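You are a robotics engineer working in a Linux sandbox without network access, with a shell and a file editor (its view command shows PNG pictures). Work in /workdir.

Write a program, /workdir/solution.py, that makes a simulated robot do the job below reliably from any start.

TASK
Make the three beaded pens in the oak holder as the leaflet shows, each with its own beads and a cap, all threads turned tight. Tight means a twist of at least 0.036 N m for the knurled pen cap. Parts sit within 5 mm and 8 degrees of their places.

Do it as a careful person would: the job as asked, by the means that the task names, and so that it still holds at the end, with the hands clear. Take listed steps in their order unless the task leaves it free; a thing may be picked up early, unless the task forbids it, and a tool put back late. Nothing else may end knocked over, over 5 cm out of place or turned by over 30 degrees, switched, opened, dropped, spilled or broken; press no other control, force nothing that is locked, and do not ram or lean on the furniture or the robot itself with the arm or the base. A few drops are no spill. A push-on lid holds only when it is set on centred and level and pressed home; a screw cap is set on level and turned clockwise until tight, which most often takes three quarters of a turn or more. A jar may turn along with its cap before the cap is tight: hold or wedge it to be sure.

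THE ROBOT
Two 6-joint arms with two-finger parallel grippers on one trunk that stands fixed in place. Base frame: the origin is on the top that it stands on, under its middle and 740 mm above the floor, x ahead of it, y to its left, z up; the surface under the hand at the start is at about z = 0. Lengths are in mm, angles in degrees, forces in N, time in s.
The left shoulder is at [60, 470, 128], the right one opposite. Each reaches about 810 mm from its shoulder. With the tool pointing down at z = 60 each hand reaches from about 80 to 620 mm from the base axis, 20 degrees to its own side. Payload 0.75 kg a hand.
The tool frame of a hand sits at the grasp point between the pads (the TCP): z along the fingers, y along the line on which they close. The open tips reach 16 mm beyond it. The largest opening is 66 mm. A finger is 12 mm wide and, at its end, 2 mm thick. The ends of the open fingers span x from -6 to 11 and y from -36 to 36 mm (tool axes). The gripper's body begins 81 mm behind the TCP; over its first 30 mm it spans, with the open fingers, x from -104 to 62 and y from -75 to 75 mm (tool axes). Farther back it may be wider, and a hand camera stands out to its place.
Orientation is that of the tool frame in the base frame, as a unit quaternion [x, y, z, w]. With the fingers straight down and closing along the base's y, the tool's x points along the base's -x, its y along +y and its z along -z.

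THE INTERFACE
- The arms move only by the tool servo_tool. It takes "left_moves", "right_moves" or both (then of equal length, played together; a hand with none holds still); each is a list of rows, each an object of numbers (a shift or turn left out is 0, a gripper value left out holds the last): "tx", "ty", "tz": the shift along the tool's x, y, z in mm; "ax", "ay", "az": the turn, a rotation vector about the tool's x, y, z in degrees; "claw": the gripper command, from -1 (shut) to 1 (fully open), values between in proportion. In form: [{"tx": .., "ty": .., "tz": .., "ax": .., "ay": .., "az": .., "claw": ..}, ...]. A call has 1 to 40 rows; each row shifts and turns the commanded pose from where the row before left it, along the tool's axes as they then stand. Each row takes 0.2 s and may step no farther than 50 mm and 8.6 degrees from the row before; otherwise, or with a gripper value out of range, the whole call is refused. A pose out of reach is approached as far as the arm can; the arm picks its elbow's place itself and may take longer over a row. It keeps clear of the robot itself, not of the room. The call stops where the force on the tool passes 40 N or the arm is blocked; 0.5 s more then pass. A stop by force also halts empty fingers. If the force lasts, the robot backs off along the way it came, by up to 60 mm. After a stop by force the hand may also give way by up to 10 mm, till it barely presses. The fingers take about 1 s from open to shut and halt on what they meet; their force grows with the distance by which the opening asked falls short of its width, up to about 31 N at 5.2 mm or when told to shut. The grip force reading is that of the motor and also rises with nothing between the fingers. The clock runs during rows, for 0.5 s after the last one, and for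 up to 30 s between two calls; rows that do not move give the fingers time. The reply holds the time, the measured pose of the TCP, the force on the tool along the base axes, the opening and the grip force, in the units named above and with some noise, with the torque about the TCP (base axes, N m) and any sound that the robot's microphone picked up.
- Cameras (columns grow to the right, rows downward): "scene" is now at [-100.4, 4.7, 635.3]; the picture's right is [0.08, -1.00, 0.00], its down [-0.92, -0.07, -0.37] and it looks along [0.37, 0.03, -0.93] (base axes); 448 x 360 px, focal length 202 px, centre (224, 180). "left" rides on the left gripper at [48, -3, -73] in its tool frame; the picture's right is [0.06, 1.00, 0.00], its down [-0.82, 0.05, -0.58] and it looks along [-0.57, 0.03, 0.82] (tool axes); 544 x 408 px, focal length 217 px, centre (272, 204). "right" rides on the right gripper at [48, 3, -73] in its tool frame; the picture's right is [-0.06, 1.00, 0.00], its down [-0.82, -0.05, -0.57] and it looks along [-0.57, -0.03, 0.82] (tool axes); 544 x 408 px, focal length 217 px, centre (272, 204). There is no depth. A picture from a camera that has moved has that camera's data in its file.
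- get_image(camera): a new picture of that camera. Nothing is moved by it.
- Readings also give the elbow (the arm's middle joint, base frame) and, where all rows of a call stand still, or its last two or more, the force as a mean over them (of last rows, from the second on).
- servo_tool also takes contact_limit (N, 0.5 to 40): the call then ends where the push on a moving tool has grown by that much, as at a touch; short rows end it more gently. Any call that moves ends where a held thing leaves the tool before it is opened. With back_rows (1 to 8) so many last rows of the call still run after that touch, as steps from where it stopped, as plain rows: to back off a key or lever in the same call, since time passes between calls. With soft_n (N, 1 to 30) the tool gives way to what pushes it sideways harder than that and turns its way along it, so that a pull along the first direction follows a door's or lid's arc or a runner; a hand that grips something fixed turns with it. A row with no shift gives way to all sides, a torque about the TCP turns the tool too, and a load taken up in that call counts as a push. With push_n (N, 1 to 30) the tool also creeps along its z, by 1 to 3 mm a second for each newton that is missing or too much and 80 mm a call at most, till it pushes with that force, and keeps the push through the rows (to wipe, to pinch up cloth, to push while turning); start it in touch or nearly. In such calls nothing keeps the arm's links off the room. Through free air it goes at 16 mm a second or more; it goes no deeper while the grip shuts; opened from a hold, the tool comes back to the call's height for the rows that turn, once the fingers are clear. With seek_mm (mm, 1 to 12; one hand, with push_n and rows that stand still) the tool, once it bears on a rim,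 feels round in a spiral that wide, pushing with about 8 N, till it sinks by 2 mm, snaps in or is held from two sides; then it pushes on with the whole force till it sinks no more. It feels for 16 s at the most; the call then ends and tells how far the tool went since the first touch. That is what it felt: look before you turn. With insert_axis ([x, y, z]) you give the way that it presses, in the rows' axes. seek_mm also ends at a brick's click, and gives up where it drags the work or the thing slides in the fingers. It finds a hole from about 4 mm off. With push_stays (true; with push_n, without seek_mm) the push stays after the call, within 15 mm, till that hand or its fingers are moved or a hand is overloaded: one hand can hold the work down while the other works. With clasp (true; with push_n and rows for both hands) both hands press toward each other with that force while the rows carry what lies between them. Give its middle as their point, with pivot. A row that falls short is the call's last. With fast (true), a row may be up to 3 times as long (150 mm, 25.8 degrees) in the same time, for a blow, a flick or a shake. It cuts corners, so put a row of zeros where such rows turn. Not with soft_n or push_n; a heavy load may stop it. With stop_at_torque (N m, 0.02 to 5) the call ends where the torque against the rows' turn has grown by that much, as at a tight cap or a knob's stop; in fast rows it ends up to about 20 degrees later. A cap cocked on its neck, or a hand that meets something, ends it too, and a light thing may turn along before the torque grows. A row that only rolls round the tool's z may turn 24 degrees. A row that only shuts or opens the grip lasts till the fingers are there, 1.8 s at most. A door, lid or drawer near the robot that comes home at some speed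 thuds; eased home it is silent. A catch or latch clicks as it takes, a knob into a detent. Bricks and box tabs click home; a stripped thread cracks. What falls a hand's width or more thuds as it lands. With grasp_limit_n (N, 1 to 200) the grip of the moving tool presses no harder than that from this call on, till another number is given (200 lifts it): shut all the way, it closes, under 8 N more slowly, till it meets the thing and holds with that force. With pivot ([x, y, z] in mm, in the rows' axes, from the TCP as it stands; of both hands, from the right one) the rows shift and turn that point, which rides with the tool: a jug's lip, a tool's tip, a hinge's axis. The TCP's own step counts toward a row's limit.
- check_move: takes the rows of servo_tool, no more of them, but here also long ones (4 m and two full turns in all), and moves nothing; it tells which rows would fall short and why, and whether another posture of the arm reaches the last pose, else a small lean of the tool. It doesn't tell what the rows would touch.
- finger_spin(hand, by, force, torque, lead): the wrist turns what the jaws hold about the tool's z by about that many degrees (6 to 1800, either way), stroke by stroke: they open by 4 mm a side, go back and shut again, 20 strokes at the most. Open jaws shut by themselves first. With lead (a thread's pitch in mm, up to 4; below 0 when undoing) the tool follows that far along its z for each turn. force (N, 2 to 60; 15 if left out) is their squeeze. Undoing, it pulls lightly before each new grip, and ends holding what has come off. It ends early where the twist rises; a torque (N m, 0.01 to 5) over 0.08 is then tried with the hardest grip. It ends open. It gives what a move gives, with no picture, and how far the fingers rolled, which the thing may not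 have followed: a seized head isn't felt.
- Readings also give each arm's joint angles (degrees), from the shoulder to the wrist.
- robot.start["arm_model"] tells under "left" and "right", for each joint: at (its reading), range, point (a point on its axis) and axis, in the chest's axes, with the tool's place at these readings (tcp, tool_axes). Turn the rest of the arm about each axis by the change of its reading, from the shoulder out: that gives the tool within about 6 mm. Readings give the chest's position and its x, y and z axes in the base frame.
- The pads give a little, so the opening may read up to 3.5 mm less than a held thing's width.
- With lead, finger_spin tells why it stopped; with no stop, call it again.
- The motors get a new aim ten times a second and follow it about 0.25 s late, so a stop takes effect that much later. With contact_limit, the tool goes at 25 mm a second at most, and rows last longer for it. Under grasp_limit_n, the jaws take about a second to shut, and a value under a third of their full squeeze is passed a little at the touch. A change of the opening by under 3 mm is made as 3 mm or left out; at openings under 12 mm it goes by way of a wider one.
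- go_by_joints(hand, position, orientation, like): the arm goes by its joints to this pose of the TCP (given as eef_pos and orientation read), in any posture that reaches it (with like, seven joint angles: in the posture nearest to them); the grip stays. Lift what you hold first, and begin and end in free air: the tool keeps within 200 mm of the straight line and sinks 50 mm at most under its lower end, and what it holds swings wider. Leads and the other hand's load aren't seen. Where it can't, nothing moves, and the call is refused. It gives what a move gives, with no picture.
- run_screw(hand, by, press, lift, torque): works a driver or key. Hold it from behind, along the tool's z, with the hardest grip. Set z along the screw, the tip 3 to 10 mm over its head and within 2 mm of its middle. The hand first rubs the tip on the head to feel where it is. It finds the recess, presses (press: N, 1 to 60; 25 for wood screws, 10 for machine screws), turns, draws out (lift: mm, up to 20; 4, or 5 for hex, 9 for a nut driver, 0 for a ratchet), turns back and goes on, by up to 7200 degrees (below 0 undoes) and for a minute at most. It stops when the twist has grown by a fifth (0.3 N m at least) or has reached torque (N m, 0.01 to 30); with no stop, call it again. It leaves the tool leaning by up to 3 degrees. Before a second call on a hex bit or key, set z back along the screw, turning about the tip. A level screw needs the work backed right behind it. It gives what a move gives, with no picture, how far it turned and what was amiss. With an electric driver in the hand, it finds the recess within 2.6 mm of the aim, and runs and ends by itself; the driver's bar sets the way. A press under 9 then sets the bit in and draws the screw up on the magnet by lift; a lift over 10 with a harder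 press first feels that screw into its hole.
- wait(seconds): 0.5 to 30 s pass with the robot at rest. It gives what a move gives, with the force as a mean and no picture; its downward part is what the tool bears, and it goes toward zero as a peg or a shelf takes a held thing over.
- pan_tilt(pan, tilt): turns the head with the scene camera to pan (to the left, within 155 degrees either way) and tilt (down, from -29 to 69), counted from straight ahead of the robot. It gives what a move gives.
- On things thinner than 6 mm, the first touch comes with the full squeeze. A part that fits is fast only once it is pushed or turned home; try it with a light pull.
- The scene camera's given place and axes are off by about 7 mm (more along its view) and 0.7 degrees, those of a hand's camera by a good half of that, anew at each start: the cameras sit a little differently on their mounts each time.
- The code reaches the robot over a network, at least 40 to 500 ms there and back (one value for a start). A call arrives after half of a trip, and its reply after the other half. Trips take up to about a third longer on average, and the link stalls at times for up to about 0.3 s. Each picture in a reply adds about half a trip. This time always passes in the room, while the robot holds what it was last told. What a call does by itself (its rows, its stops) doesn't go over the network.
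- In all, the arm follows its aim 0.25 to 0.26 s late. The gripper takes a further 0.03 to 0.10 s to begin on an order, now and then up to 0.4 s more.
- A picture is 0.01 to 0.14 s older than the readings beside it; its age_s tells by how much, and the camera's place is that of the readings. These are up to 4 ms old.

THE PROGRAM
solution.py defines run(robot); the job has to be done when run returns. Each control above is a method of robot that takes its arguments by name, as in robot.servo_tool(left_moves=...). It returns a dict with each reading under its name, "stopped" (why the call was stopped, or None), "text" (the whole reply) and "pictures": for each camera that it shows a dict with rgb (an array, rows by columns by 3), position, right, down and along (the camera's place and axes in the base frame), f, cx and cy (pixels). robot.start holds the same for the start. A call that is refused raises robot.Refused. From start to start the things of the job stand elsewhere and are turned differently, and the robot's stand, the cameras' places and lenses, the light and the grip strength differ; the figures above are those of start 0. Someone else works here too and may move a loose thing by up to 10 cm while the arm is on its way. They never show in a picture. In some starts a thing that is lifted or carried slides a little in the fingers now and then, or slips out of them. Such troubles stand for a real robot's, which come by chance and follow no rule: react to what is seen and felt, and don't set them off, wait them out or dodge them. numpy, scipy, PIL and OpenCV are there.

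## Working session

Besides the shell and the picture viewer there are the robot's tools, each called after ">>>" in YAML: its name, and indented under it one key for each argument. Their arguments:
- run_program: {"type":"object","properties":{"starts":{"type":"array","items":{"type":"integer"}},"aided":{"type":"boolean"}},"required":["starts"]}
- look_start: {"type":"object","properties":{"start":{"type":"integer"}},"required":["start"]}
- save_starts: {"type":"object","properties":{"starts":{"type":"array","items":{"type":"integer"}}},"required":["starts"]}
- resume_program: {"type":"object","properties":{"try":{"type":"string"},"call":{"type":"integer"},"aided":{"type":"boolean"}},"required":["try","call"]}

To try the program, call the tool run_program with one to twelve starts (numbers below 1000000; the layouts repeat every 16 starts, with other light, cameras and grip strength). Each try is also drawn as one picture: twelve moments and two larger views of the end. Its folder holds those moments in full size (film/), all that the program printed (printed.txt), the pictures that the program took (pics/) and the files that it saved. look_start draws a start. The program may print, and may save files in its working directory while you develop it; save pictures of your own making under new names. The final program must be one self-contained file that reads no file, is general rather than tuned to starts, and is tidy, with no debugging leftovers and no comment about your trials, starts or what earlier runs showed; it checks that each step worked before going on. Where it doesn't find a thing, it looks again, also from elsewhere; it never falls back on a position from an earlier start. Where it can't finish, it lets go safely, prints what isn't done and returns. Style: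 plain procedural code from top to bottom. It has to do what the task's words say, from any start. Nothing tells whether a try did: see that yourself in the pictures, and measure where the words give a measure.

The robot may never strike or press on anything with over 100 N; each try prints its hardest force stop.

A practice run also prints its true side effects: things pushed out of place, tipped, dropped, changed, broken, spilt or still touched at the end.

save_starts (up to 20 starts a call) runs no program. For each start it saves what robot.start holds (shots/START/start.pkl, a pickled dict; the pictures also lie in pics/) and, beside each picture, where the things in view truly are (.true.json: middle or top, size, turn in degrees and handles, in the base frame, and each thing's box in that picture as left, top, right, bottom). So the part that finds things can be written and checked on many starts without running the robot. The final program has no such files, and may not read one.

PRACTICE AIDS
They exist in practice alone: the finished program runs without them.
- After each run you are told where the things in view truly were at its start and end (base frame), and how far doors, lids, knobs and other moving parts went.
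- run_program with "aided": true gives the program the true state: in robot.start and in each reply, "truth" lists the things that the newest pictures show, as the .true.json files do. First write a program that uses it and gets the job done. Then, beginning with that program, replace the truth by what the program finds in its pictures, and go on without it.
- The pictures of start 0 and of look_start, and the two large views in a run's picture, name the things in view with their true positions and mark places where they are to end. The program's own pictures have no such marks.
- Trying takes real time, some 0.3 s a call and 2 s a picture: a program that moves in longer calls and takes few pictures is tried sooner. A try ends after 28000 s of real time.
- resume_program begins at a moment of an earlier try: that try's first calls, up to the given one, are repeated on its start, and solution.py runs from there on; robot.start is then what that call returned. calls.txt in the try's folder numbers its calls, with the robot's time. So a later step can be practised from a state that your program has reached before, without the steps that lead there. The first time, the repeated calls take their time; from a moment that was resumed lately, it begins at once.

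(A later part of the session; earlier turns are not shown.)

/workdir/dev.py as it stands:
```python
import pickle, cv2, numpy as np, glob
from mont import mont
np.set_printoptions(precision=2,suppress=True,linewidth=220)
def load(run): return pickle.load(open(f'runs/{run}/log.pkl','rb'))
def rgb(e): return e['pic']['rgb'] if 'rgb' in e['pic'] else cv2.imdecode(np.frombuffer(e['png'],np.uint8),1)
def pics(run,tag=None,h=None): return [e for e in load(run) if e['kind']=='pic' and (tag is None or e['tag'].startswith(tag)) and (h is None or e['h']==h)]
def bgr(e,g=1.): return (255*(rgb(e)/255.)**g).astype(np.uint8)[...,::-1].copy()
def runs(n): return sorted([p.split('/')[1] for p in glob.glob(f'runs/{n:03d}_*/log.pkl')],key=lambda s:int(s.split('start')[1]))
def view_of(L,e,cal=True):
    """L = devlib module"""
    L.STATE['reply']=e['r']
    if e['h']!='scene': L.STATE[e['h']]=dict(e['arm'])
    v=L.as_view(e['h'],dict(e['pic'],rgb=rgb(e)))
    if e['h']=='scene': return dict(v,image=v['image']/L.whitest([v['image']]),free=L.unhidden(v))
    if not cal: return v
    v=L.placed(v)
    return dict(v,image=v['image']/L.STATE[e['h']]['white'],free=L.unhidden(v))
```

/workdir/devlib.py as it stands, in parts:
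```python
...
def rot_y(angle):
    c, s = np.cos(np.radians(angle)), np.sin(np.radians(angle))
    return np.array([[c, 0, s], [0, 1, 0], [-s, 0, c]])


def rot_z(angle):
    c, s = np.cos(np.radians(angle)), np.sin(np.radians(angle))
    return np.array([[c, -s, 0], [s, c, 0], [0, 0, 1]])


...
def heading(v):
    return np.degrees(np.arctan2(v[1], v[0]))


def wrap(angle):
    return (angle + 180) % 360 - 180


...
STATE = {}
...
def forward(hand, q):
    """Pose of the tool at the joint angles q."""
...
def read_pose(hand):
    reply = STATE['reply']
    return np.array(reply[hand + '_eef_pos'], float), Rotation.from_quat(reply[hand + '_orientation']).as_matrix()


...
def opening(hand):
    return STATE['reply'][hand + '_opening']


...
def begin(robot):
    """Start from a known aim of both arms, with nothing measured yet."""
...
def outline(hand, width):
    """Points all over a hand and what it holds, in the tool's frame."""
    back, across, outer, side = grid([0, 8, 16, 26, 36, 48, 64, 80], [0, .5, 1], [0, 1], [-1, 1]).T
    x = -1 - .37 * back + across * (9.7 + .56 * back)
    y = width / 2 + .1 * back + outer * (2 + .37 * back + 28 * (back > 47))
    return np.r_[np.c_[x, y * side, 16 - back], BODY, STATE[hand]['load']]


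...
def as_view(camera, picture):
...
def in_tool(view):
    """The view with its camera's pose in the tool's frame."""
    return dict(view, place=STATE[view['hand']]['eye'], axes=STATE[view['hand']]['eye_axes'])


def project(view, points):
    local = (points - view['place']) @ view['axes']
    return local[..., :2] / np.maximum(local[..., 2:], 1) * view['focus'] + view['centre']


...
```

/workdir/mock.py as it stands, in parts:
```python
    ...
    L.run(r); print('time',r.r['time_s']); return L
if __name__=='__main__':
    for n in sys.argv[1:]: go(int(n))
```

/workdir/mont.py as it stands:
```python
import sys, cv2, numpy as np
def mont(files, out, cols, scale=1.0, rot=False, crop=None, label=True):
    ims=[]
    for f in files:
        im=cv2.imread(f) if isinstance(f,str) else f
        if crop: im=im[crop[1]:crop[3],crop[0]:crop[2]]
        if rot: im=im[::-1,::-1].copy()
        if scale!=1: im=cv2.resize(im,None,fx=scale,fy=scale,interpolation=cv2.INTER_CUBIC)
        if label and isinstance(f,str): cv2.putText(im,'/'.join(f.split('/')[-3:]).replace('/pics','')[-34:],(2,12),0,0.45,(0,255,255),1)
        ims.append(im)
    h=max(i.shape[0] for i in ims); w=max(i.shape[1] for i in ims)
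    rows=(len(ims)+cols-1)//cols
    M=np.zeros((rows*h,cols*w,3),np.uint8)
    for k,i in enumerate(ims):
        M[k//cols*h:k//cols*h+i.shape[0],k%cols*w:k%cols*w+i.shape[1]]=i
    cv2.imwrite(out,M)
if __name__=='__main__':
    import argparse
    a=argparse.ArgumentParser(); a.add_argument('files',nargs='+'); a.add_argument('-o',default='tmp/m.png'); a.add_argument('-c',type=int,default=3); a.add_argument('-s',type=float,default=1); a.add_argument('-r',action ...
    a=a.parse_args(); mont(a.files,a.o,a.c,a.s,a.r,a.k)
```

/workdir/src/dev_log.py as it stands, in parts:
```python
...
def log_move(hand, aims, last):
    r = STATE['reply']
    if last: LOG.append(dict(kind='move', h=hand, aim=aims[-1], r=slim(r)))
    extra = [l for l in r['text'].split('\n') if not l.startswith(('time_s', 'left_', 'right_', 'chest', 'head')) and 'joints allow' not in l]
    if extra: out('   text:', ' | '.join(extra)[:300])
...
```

```bash
cd /workdir; cut -c1-330 runs/020_*/out.txt
```

```text
  11.8 scene holder [336.  60. 160.] 1.25 [('oak pen holder', [327.0, 53.0, 23.0], -23.0, 0)]
  97.5 adjust [324.32  46.54 336.1 ] 0.43 123.28 [ 0.69  0.09 -0.17  1.45 -1.46  2.57] [-0.01  1.45 -0.06] [ 51.62  -2.53 -74.8 ] [-1.04 -0.03 -0.6 ] [ 0.12 -0.2   0.47 -2.33  2.2  -0.58] [ 0.02 -1.49 -0.82] [ 48.     7.76 -70.09] [-1.08 -0.05 -0.38]
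  97.5 [327.0, 53.0, 23.0] -23.0 {'clutter 4': [306.0, 609.0, 0.0, 56.0, 84.0, 20.0, 80.0]}
 125.8 left 3
 136.9 knurled pen cap the left hand has no way to [244. 480.   8.]
 204.2    text: left hand out of reach, approached as far as the arm can: row 29 (row 29: the arm would meet the robot's body; short by 8.0 mm and 0.0 degrees)
 231.8    text: the right upper arm leant on something, up to 32 N | hardest press of base, trunk or arm so far: 32 N
 233.3    text: the right upper arm leant on something, up to 45 N | hardest press of base, trunk or arm so far: 45 N | stops so far: 1 | stopped in row 3 (right hand): the arm was blocked (upper arm on something outside); the commanded pose is now the measured one
 233.3 the right arm was stopped: stopped in row 3 (right hand): the arm was blocked (upper arm on something outside); the commanded pose is now the measured one
 233.3 right 9
 237.0    text: hardest press of base, trunk or arm so far: 45 N | stops so far: 1
 238.6    text: hardest press of base, trunk or arm so far: 45 N | stops so far: 1
 242.0    text: hardest press of base, trunk or arm so far: 45 N | stops so far: 1
 243.6    text: hardest press of base, trunk or arm so far: 45 N | stops so far: 1
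 252.6    text: hardest press of base, trunk or arm so far: 45 N | stops so far: 1
 255.8    text: hardest press of base, trunk or arm so far: 45 N | stops so far: 1
 259.6    text: hardest press of base, trunk or arm so far: 45 N | stops so far: 1
 261.2    text: hardest press of base, trunk or arm so far: 45 N | stops so far: 1
 265.9    text: hardest press of base, trunk or arm so far: 45 N | stops so far: 1
 267.5    text: hardest press of base, trunk or arm so far: 45 N | stops so far: 1
 270.7    text: hardest press of base, trunk or arm so far: 45 N | stops so far: 1
 272.5    text: hardest press of base, trunk or arm so far: 45 N | stops so far: 1
 281.1    text: hardest press of base, trunk or arm so far: 45 N | stops so far: 1
 281.1 black round bead the right hand has no way to [ 524. -181.    8.]
 285.4    text: hardest press of base, trunk or arm so far: 45 N | stops so far: 1
 287.0    text: hardest press of base, trunk or arm so far: 45 N | stops so far: 1
 290.4    text: hardest press of base, trunk or arm so far: 45 N | stops so far: 1
 292.0    text: hardest press of base, trunk or arm so far: 45 N | stops so far: 1
 294.8    text: hardest press of base, trunk or arm so far: 45 N | stops so far: 1
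 296.5    text: hardest press of base, trunk or arm so far: 45 N | stops so far: 1
 305.6    text: hardest press of base, trunk or arm so far: 45 N | stops so far: 1
 306.7    text: hardest press of base, trunk or arm so far: 45 N | stops so far: 1
 306.7 real 122.67 cpu 4.62 pics 64 moves 70
  13.0 scene holder [294.  42.   5.] 1.37 [('oak pen holder', [283.0, 47.0, 23.0], -174.0, 0)]
 115.6 adjust [280.49  45.78 186.45] 0.46 125.28 [-0.38 -0.2  -0.03  2.57 -0.22 -1.3 ] [ 0.03  2.28 -0.3 ] [ 47.6   -1.6  -77.78] [-0.87 -0.04 -0.44] [ 0.32 -0.05 -0.05 -0.16 -0.09  0.81] [-0.02 -2.31 -0.36] [ 48.98  -1.38 -73.03] [-0.89  0.06 -0.23]
 115.6 [283.0, 47.0, 23.0] -174.0 {'clutter 2': [294.0, 604.0, 0.0, 60.0, 84.0, 20.0, 80.0]}
 150.0 left 3
 300.2    text: the right upper arm leant on something, up to 38 N | hardest press of base, trunk or arm so far: 37 N | stops so far: 1 | stopped in row 7 (right hand): the arm was blocked (upper arm on something outside); the commanded pose is now the measured one
 300.2 the right arm was stopped: stopped in row 7 (right hand): the arm was blocked (upper arm on something outside); the commanded pose is now the measured one
 301.7    text: the right upper arm leant on something, up to 47 N | hardest press of base, trunk or arm so far: 47 N | stops so far: 2 | stopped in row 3 (right hand): the arm was blocked (upper arm on something outside); the commanded pose is now the measured one
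 301.7 the right arm was stopped: stopped in row 3 (right hand): the arm was blocked (upper arm on something outside); the commanded pose is now the measured one
 301.7 right 9
 305.1    text: the right upper arm leant on something, up to 33 N | hardest press of base, trunk or arm so far: 47 N | stops so far: 2
 307.3    text: hardest press of base, trunk or arm so far: 47 N | stops so far: 2
 317.1    text: hardest press of base, trunk or arm so far: 47 N | stops so far: 2
 318.6    text: hardest press of base, trunk or arm so far: 47 N | stops so far: 2
 324.0    text: hardest press of base, trunk or arm so far: 47 N | stops so far: 2
 329.3    text: hardest press of base, trunk or arm so far: 47 N | stops so far: 2
 331.6    text: hardest press of base, trunk or arm so far: 47 N | stops so far: 2
 335.2    text: hardest press of base, trunk or arm so far: 47 N | stops so far: 2
 337.6    text: hardest press of base, trunk or arm so far: 47 N | stops so far: 2
 341.2    text: hardest press of base, trunk or arm so far: 47 N | stops so far: 2
 343.5    text: hardest press of base, trunk or arm so far: 47 N | stops so far: 2
 350.4    text: hardest press of base, trunk or arm so far: 47 N | stops so far: 2
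 355.8    text: hardest press of base, trunk or arm so far: 47 N | stops so far: 2
 361.3    text: hardest press of base, trunk or arm so far: 47 N | stops so far: 2
 363.5    text: hardest press of base, trunk or arm so far: 47 N | stops so far: 2
 373.5    text: hardest press of base, trunk or arm so far: 47 N | stops so far: 2
 375.5    text: hardest press of base, trunk or arm so far: 47 N | stops so far: 2
 379.9    text: hardest press of base, trunk or arm so far: 47 N | stops so far: 2
 385.5    text: hardest press of base, trunk or arm so far: 47 N | stops so far: 2
 387.8    text: hardest press of base, trunk or arm so far: 47 N | stops so far: 2
 393.5    text: hardest press of base, trunk or arm so far: 47 N | stops so far: 2
 395.7    text: hardest press of base, trunk or arm so far: 47 N | stops so far: 2
 401.0    text: hardest press of base, trunk or arm so far: 47 N | stops so far: 2
 403.4    text: hardest press of base, trunk or arm so far: 47 N | stops so far: 2
 410.2    text: hardest press of base, trunk or arm so far: 47 N | stops so far: 2
 419.9    text: hardest press of base, trunk or arm so far: 47 N | stops so far: 2
 422.9    text: hardest press of base, trunk or arm so far: 47 N | stops so far: 2
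 428.4    text: hardest press of base, trunk or arm so far: 47 N | stops so far: 2
 430.7    text: hardest press of base, trunk or arm so far: 47 N | stops so far: 2
 437.8    text: hardest press of base, trunk or arm so far: 47 N | stops so far: 2
 443.4    text: hardest press of base, trunk or arm so far: 47 N | stops so far: 2
 449.6    text: hardest press of base, trunk or arm so far: 47 N | stops so far: 2
 449.6 real 155.67 cpu 5.23 pics 76 moves 83
```

```bash
cd /workdir; sed -i "s/and 'joints allow' not in l\]/and 'joints allow' not in l and not l.startswith(('hardest', 'stops so'))]/" src/dev_log.py; python - <<'E'
from dev import *
for run in runs(20):
    print(run); last={}
    for e in load(run):
        t=e['r']['time_s']
        if e['kind']=='move':
            ja=np.array(e['r'][e['h']+'_joint angles'])[[0,1,3,4,5,6]]
            if e['r']['stopped'] or ja[1]<-45 or abs(t-204.2)<.1: print(t,e['h'],ja,'aim',e['aim'].round(),e['r'][e['h']+'_elbow'],e['r'][e['h']+'_eef_pos'],bool(e['r']['stopped']))
        else:
            for x in e['truth']:
                if 'board' in x['name'] or 'shirt' in x['name']:
                    v=(x['centre'],x.get('yaw'))
                    if x['name'] in last and last[x['name']]!=v: print('   moved',t,e['tag'],x['name'],last[x['name']],v,e['r'][e['h']+'_eef_pos'] if e['h']!='scene' else '')
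                    last[x['name']]=v
E
```

```text
020_start8
300.2 right [  40.8  -38.8  130.4   -8.1   79.8 -137.4] aim [  43.  -42.  132.   -8.   81. -137.] [-47.1, -563.1, 398.9] [220.6, -368.5, 195.5] True
301.7 right [  40.8  -38.9  130.3   -8.5   80.7 -133. ] aim [ 90. -44. 132. -12.  90. -90.] [-47.1, -563.1, 398.9] [219.3, -371.0, 195.5] True
   moved 410.2 side blue cube bead bead board ([345.0, -180.0, 7.0], -90.0) ([345.0, -179.0, 7.0], -90.0) [339.5, -313.0, 37.2]
020_start12
   moved 136.9 top knurled pen cap yellow tie-dyed t-shirt ([306.0, 621.0, 34.0], None) ([305.0, 621.0, 34.0], None) [241.8, 487.2, 60.4]
   moved 143.0 top knurled pen cap pen blank board ([324.0, 334.0, 23.0], -88.0) ([325.0, 330.0, 23.0], -88.0) [223.7, 352.3, 70.6]
204.2 left [ 17.1 -30.1 153.7   1.6  53.9 -36.4] aim [ 17. -29. 155.   2.  52. -37.] [-35.1, 498.8, 417.0] [211.2, 418.9, 52.0] False
233.3 right [  41.6  -40.7  131.5   -5.7   78.5 -134.8] aim [ 91. -44. 132. -10.  88. -89.] [-52.9, -569.9, 393.9] [212.2, -360.9, 194.5] True
```

View /workdir/runs/020_start12/film.png

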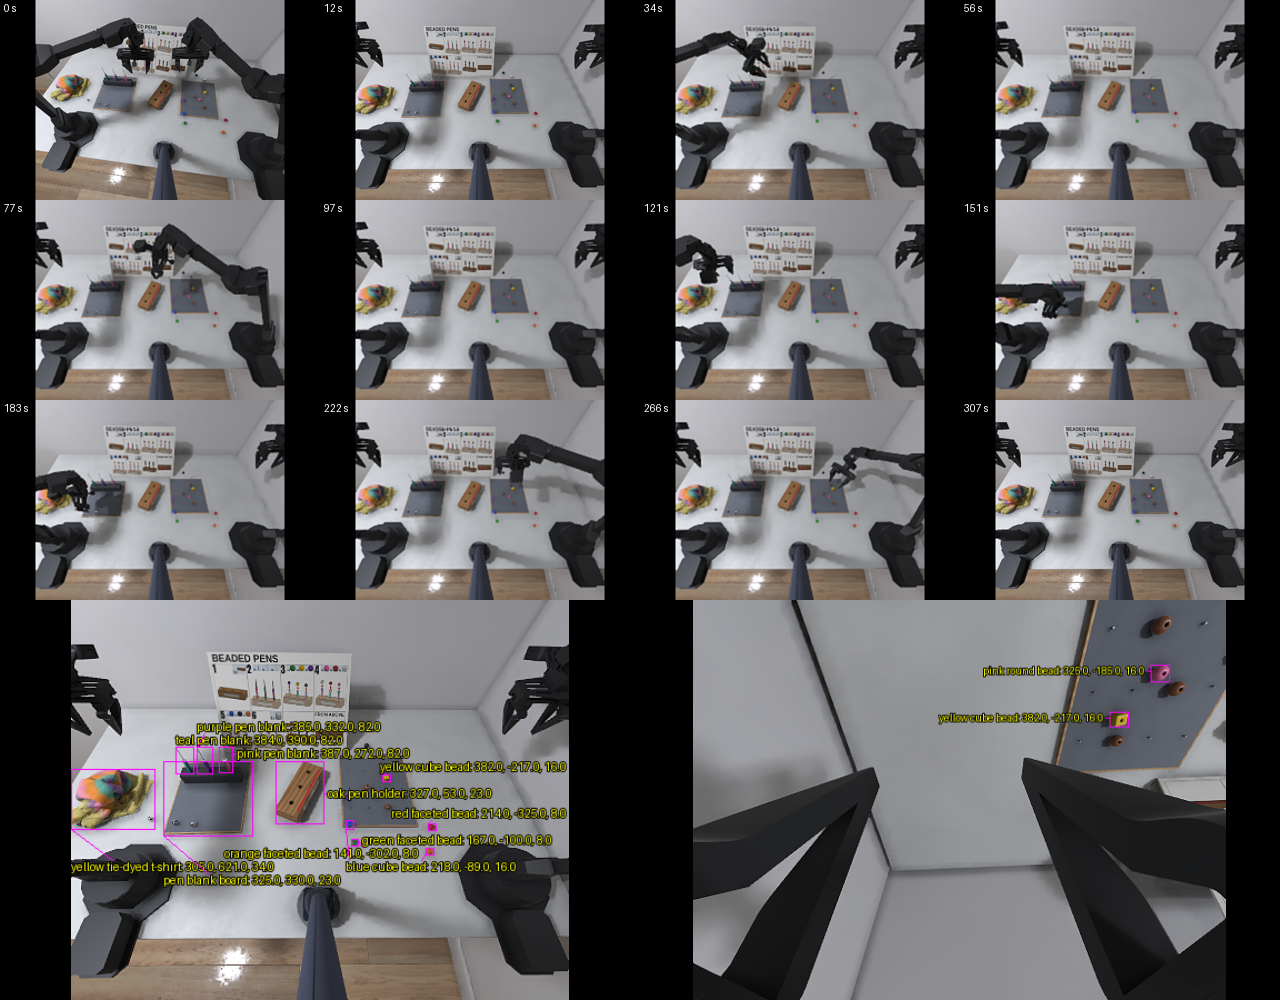

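```bash
cd /workdir; cat > t2.py <<'E'
import devlib as L
from dev import *
E=load('020_start12')
for e in E:
    if e['kind']=='move' and 120<e['r']['time_s']<150:
        q=e.get('q'); p,R=L.forward('left',q); print(e['r']['time_s'],q.round(),p.round(),'yaw',round(L.heading(R[:,0])),R[:,2])
print([ (x['name'],x['centre']) for e in E[:45] if e['kind']=='pic' for x in e['truth'] if x['name'].endswith('blank')][-3:])
P=pics('020_start12'); P=[e for e in P if 135<e['r']['time_s']<146]
ims=[bgr(e)[::-1,::-1].copy() for e in P][:2]
B=pics('005_start0','body'); print(len(B))
st=pickle.load(open('shots/0/start.pkl','rb'))
class R: start=st; go_by_joints=lambda self,**k: st
L.begin(R())
for e in B[:4]:
    L.STATE['reply']=e['r']; v=L.as_view(e['h'],e['pic']); im=cv2.resize(bgr(e,.5),None,fx=2,fy=2,interpolation=cv2.INTER_CUBIC)
    for h in L.HANDS:
        if h==e['h']: continue
        p,Rr=L.read_pose(h)
        for u in L.project(v,p+L.outline(h,L.opening(h))@Rr.T): cv2.circle(im,tuple((u*2).round().astype(int)),1,(0,0,255),-1)
    c=L.project(v,L.read_pose('left' if e['h']!='left' else 'right')[0]-L.read_pose('left' if e['h']!='left' else 'right')[1][:,2]*70)*2
    x,y=np.clip(c.astype(int)-[272,204],0,[im.shape[1]-544,im.shape[0]-408]); im=im[y:y+408,x:x+544]
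    ims.append(im[::-1,::-1].copy() if e['h']!='scene' else im)
mont(ims,'tmp/a.png',3)
E
python t2.py
```

```text
121.2 [  25.  -17.  115.   -9.   74. -145.] [341. 371. 198.] yaw 7 [ 0.2   0.07 -0.98]
123.6 [  42.  -42.  132.  -10.   82. -139.] [210. 380. 196.] yaw -2 [ 0.21  0.03 -0.98]
125.8 [ 89. -44. 133. -13.  92. -93.] [107. 338. 196.] yaw -2 [ 0.23  0.02 -0.97]
136.9 [-19.  -4. 135.  13.  76.  22.] [242. 487.  60.] yaw -133 [-0.34 -0.35 -0.87]
143.0 [ 41.   1. 127.  -6.  82.  -9.] [224. 352.  71.] yaw 127 [-0.32  0.4  -0.86]
144.6 [ 41.   5. 129.  -6.  76.  -9.] [224. 352.  40.] yaw 127 [-0.31  0.4  -0.86]
[('pink pen blank', [386.0, 276.0, 82.0]), ('teal pen blank', [381.0, 396.0, 82.0]), ('purple pen blank', [384.0, 336.0, 82.0])]
2
```

View /workdir/tmp/a.png

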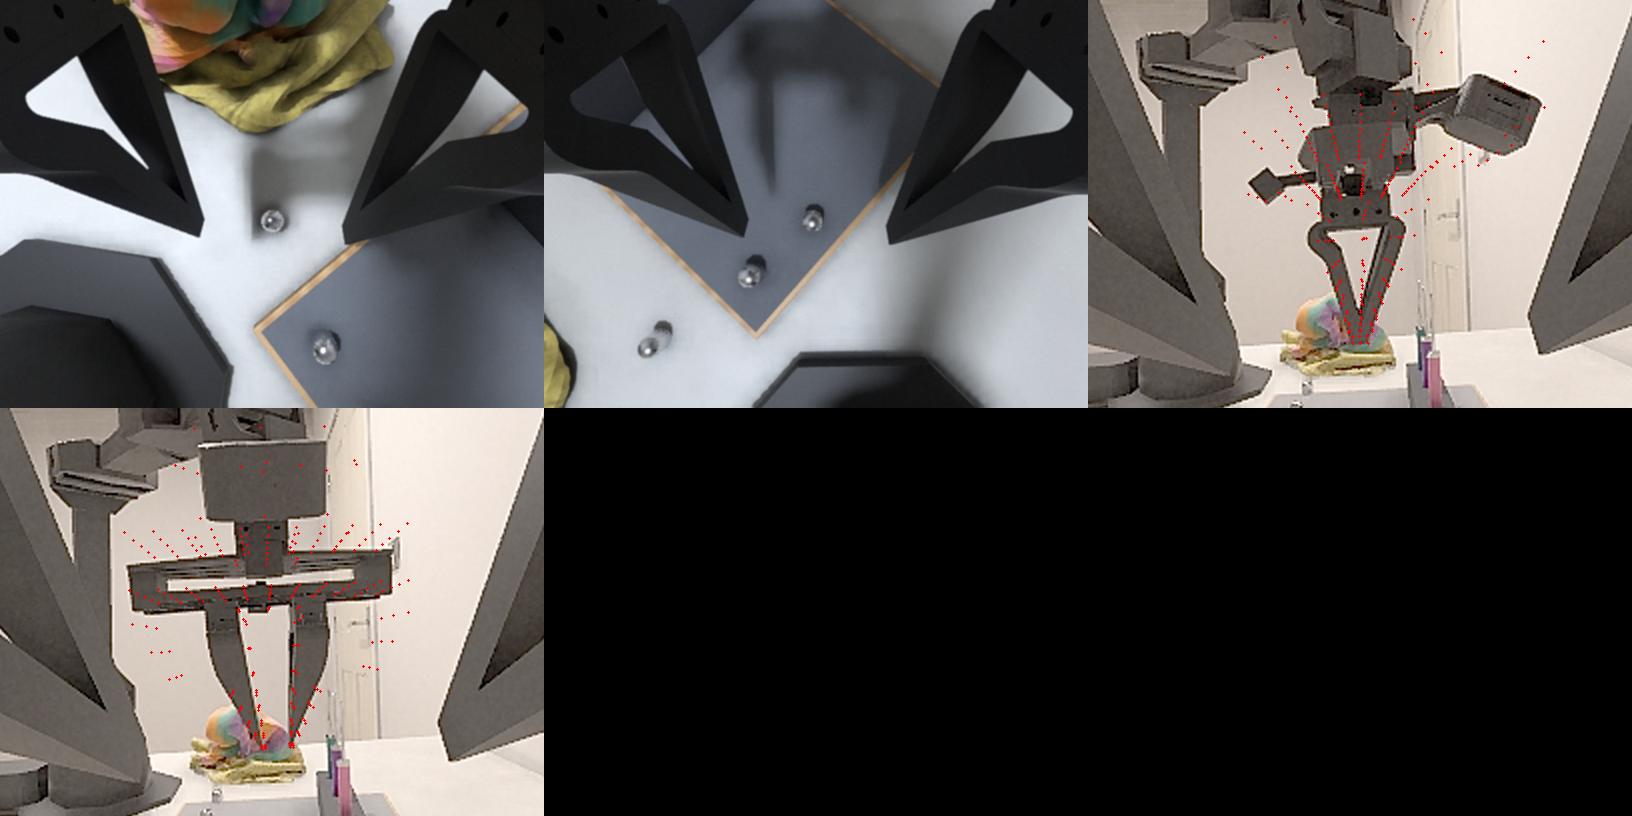

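```bash
cd /workdir; cat > t2.py <<'E'
import devlib as L
from dev import *
st=pickle.load(open('shots/0/start.pkl','rb'))
class R: start=st; go_by_joints=lambda self,**k: st
L.begin(R())
e=pics('005_start0','body')[0]; L.STATE['reply']=e['r']; v=L.as_view(e['h'],e['pic'])
sh=[t for t in e['truth'] if 'shirt' in t['name']]; print(sh[0]['centre'] if sh else None, v['place'])
g=(bgr(e).astype(float)); sat=np.ptp(g,axis=2)/g.max(2); c=np.array(sh[0]['centre'] if sh else [250,590,0.])
for z in range(0,180,15):
    u=L.project(v,np.r_[c[:2],z]).round().astype(int); print(z,sat[u[1],u[0]-12:u[0]+13].max().round(2),end=' | ')
print()
def feats(q):
    a1,a2=np.radians(q[1]+11.3),np.radians(q[1]+q[2]); p,Rr=L.forward('left',np.r_[0,q[1:]]); zr=Rr[0,2]
    f=L.rot_y(q[1]+q[2]); ax3=f[:,2]; ax4=(f@L.rot_z(-q[3]))[:,1]; tq=np.cross(Rr[:,2],[0,0,-1])
    return [[],[np.sin(a1),np.sin(a2),zr],[np.sin(a2),zr],[-tq@ax3],[tq@ax4],[]]
for run in runs(20):
  for h in L.HANDS:
    M=[e for e in load(run) if e['kind']=='move' and e['h']==h and 'way' in e and not e['r']['stopped']]
    print(run,h,len(M))
    for j in range(6):
        K=[e for e in M if abs(e['way'][j])>.99 and abs(e['path'][-1][j]-e['path'][-3][j])>.15]
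        A=np.array([[e['way'][j],1]+feats(e['q'])[j] for e in K]); b=np.array([e['aim'][j]-e['q'][j] for e in K])
        x=np.linalg.lstsq(A,b,rcond=None)[0]; x0=np.linalg.lstsq(A[:,:2],b,rcond=None)[0]
        print('  ',j,x,'mad %.2f'%(1.48*np.median(np.abs(A@x-b))),x0,'%.2f'%(1.48*np.median(np.abs(A[:,:2]@x0-b))))
E
python t2.py
```

```text
None [ 296.7 -150.8  199.9]
0 1.0 | 15 1.0 | 30 0.97 | 45 1.0 | 60 0.82 | 75 0.52 | 90 0.75 | 105 1.0 | 120 0.82 | 135 1.0 | 150 0.95 | 165 1.0 | 
020_start8 left 35
   0 [ 0.31 -0.06] mad 0.12 [ 0.31 -0.06] 0.12
   1 [ 0.54 -0.44 -1.09  0.03 -0.14] mad 0.22 [ 0.43 -0.52] 0.18
   2 [ 0.53 -0.86  0.37 -0.38] mad 0.19 [ 0.52 -0.52] 0.23
   3 [ 0.15  0.02 -0.93] mad 0.15 [ 0.26 -0.03] 0.26
   4 [ 0.22 -0.05 -0.19] mad 0.26 [ 0.21 -0.04] 0.23
   5 [ 0.42 -0.06] mad 0.32 [ 0.42 -0.06] 0.32
020_start8 right 46
   0 [0.34 0.09] mad 0.13 [0.34 0.09] 0.13/workdir/t2.py:8: RuntimeWarning: invalid value encountered in divide
  g=(bgr(e).astype(float)); sat=np.ptp(g,axis=2)/g.max(2); c=np.array(sh[0]['centre'] if sh else [250,590,0.])
Traceback (most recent call last):
  File "/workdir/t2.py", line 21, in <module>
    K=[e for e in M if abs(e['way'][j])>.99 and abs(e['path'][-1][j]-e['path'][-3][j])>.15]
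                                                                     ~~~~~~~~~^^^^
IndexError: index -3 is out of bounds for axis 0 with size 2
```

```bash
cd /workdir; sed -i "s/if abs(e\['way'\]\[j\])>.99 and/if len(e['path'])>2 and abs(e['way'][j])>.99 and/" t2.py; python t2.py 2>/dev/null | tail -n 21; cat > t3.py <<'E'
import devlib as L
from dev import *
ims=[]
for run,idx in (('020_start12',None),):
    for e in pics(run,h='left'):
        sh=[t for t in e['truth'] if 'shirt' in t['name']]
        if not sh or e['tag']=='cal': continue
        v=view_of(L,e); im=bgr(e)
        for z in (0,50,100,150): cv2.circle(im,tuple(L.project(v,np.r_[sh[0]['centre'][:2],z]).astype(int)),3,(255,255,0),-1)
        ims.append(im[::-1,::-1].copy())
e=pics('020_start12',h='scene')[0]; v=view_of(L,e); im=bgr(e)
for z in (0,50,100,150): cv2.circle(im,tuple(L.project(v,np.r_[306,621,z]).astype(int)),2,(255,255,0),-1)
print(len(ims)); mont(ims[:2]+[im],'tmp/a.png',3)
E
python t3.py
```

```text
020_start8 right 46
   0 [0.34 0.09] mad 0.13 [0.34 0.09] 0.13
   1 [ 0.64  1.44 -0.93 -1.98 -0.17] mad 0.19 [ 0.61 -0.67] 0.34
   2 [ 0.45  2.28 -2.53 -0.4 ] mad 0.30 [0.52 0.02] 0.63
   3 [ 0.22  0.07 -0.79] mad 0.32 [0.3 0.1] 0.38
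   4 [ 0.15 -0.31  0.03] mad 0.30 [ 0.15 -0.31] 0.28
   5 [0.43 0.1 ] mad 0.29 [0.43 0.1 ] 0.29
020_start12 left 31
   0 [ 0.33 -0.07] mad 0.18 [ 0.33 -0.07] 0.18
   1 [ 0.61  0.08 -1.35 -0.62 -0.12] mad 0.22 [ 0.49 -0.61] 0.51
   2 [ 0.41  0.14 -0.41  0.16] mad 0.25 [ 0.43 -0.25] 0.24
   3 [ 0.15  0.06 -0.45] mad 0.14 [0.21 0.06] 0.22
   4 [ 0.14 -0.34 -0.27] mad 0.20 [ 0.14 -0.32] 0.26
   5 [ 0.42 -0.  ] mad 0.27 [ 0.42 -0.  ] 0.27
020_start12 right 38
   0 [ 0.32 -0.05] mad 0.26 [ 0.32 -0.05] 0.26
   1 [ 0.68  1.26 -0.77 -1.79 -0.48] mad 0.33 [ 0.64 -0.67] 0.43
   2 [ 0.58  2.6  -2.9   0.09] mad 0.30 [ 0.66 -0.01] 0.58
   3 [ 0.13  0.01 -0.18] mad 0.30 [0.16 0.01] 0.30
   4 [ 0.25 -0.24  0.01] mad 0.21 [ 0.25 -0.24] 0.20
   5 [0.43 0.09] mad 0.19 [0.43 0.09] 0.19
13
```

View /workdir/tmp/a.png

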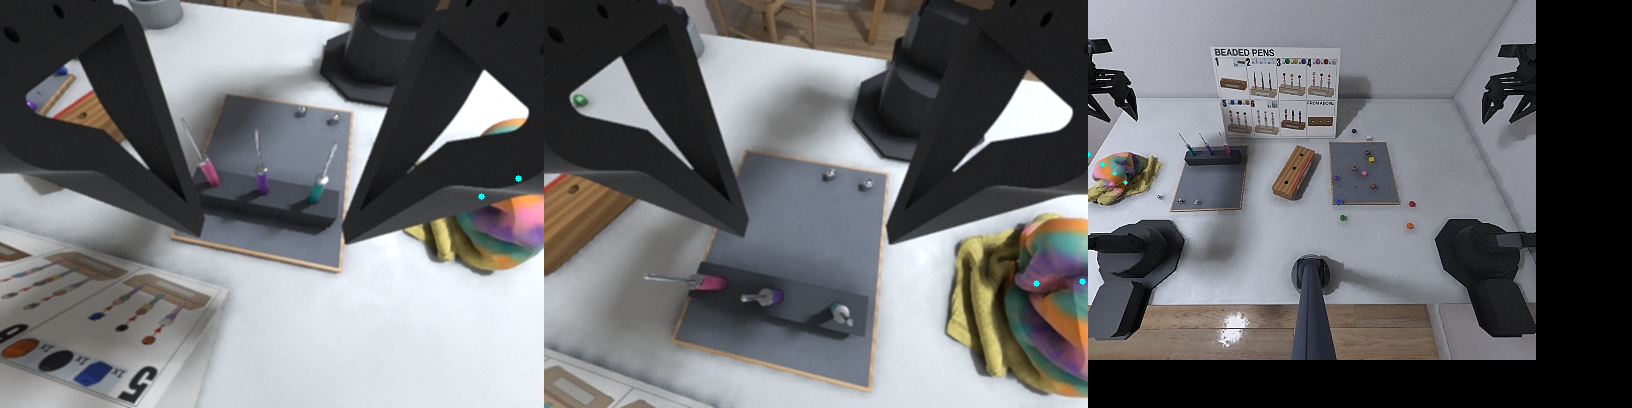

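```bash
cd /workdir; cat > crop.py <<'E'
import devlib as L, sys
from dev import *
def mine(e,H,p):
    h=e['holder']; return np.r_[h[:2],0]+L.rot_z(L.wrap(h[2]-H['yaw']))@(np.array(p)-[*H['centre'][:2],0])
def holder_truth(run): return [t for e in pics(run,'cal') for t in e['truth'] if 'holder' in t['name']][-1]
if __name__=='__main__':
  ims=[]
  for run in runs(int(sys.argv[1])):
    for e in pics(run):
        if e['tag'].split()[0] not in sys.argv[2].split(','): continue
        v=view_of(L,e); u=L.project(L.in_tool(v),L.HELD).round().astype(int)
        im=np.clip(v['image'][u[1]-36:u[1]+36,u[0]-36:u[0]+36][::-1,::-1,::-1],0,1)**.7*255
        im=cv2.resize(im.astype(np.uint8),None,fx=2,fy=2,interpolation=cv2.INTER_CUBIC); cv2.putText(im,e['tag'][:12],(1,9),0,.35,(0,255,255)); ims.append(im)
  mont(ims,'tmp/a.png',12); print(len(ims))
E
python crop.py 20 top,near,side
```

```text
73
```

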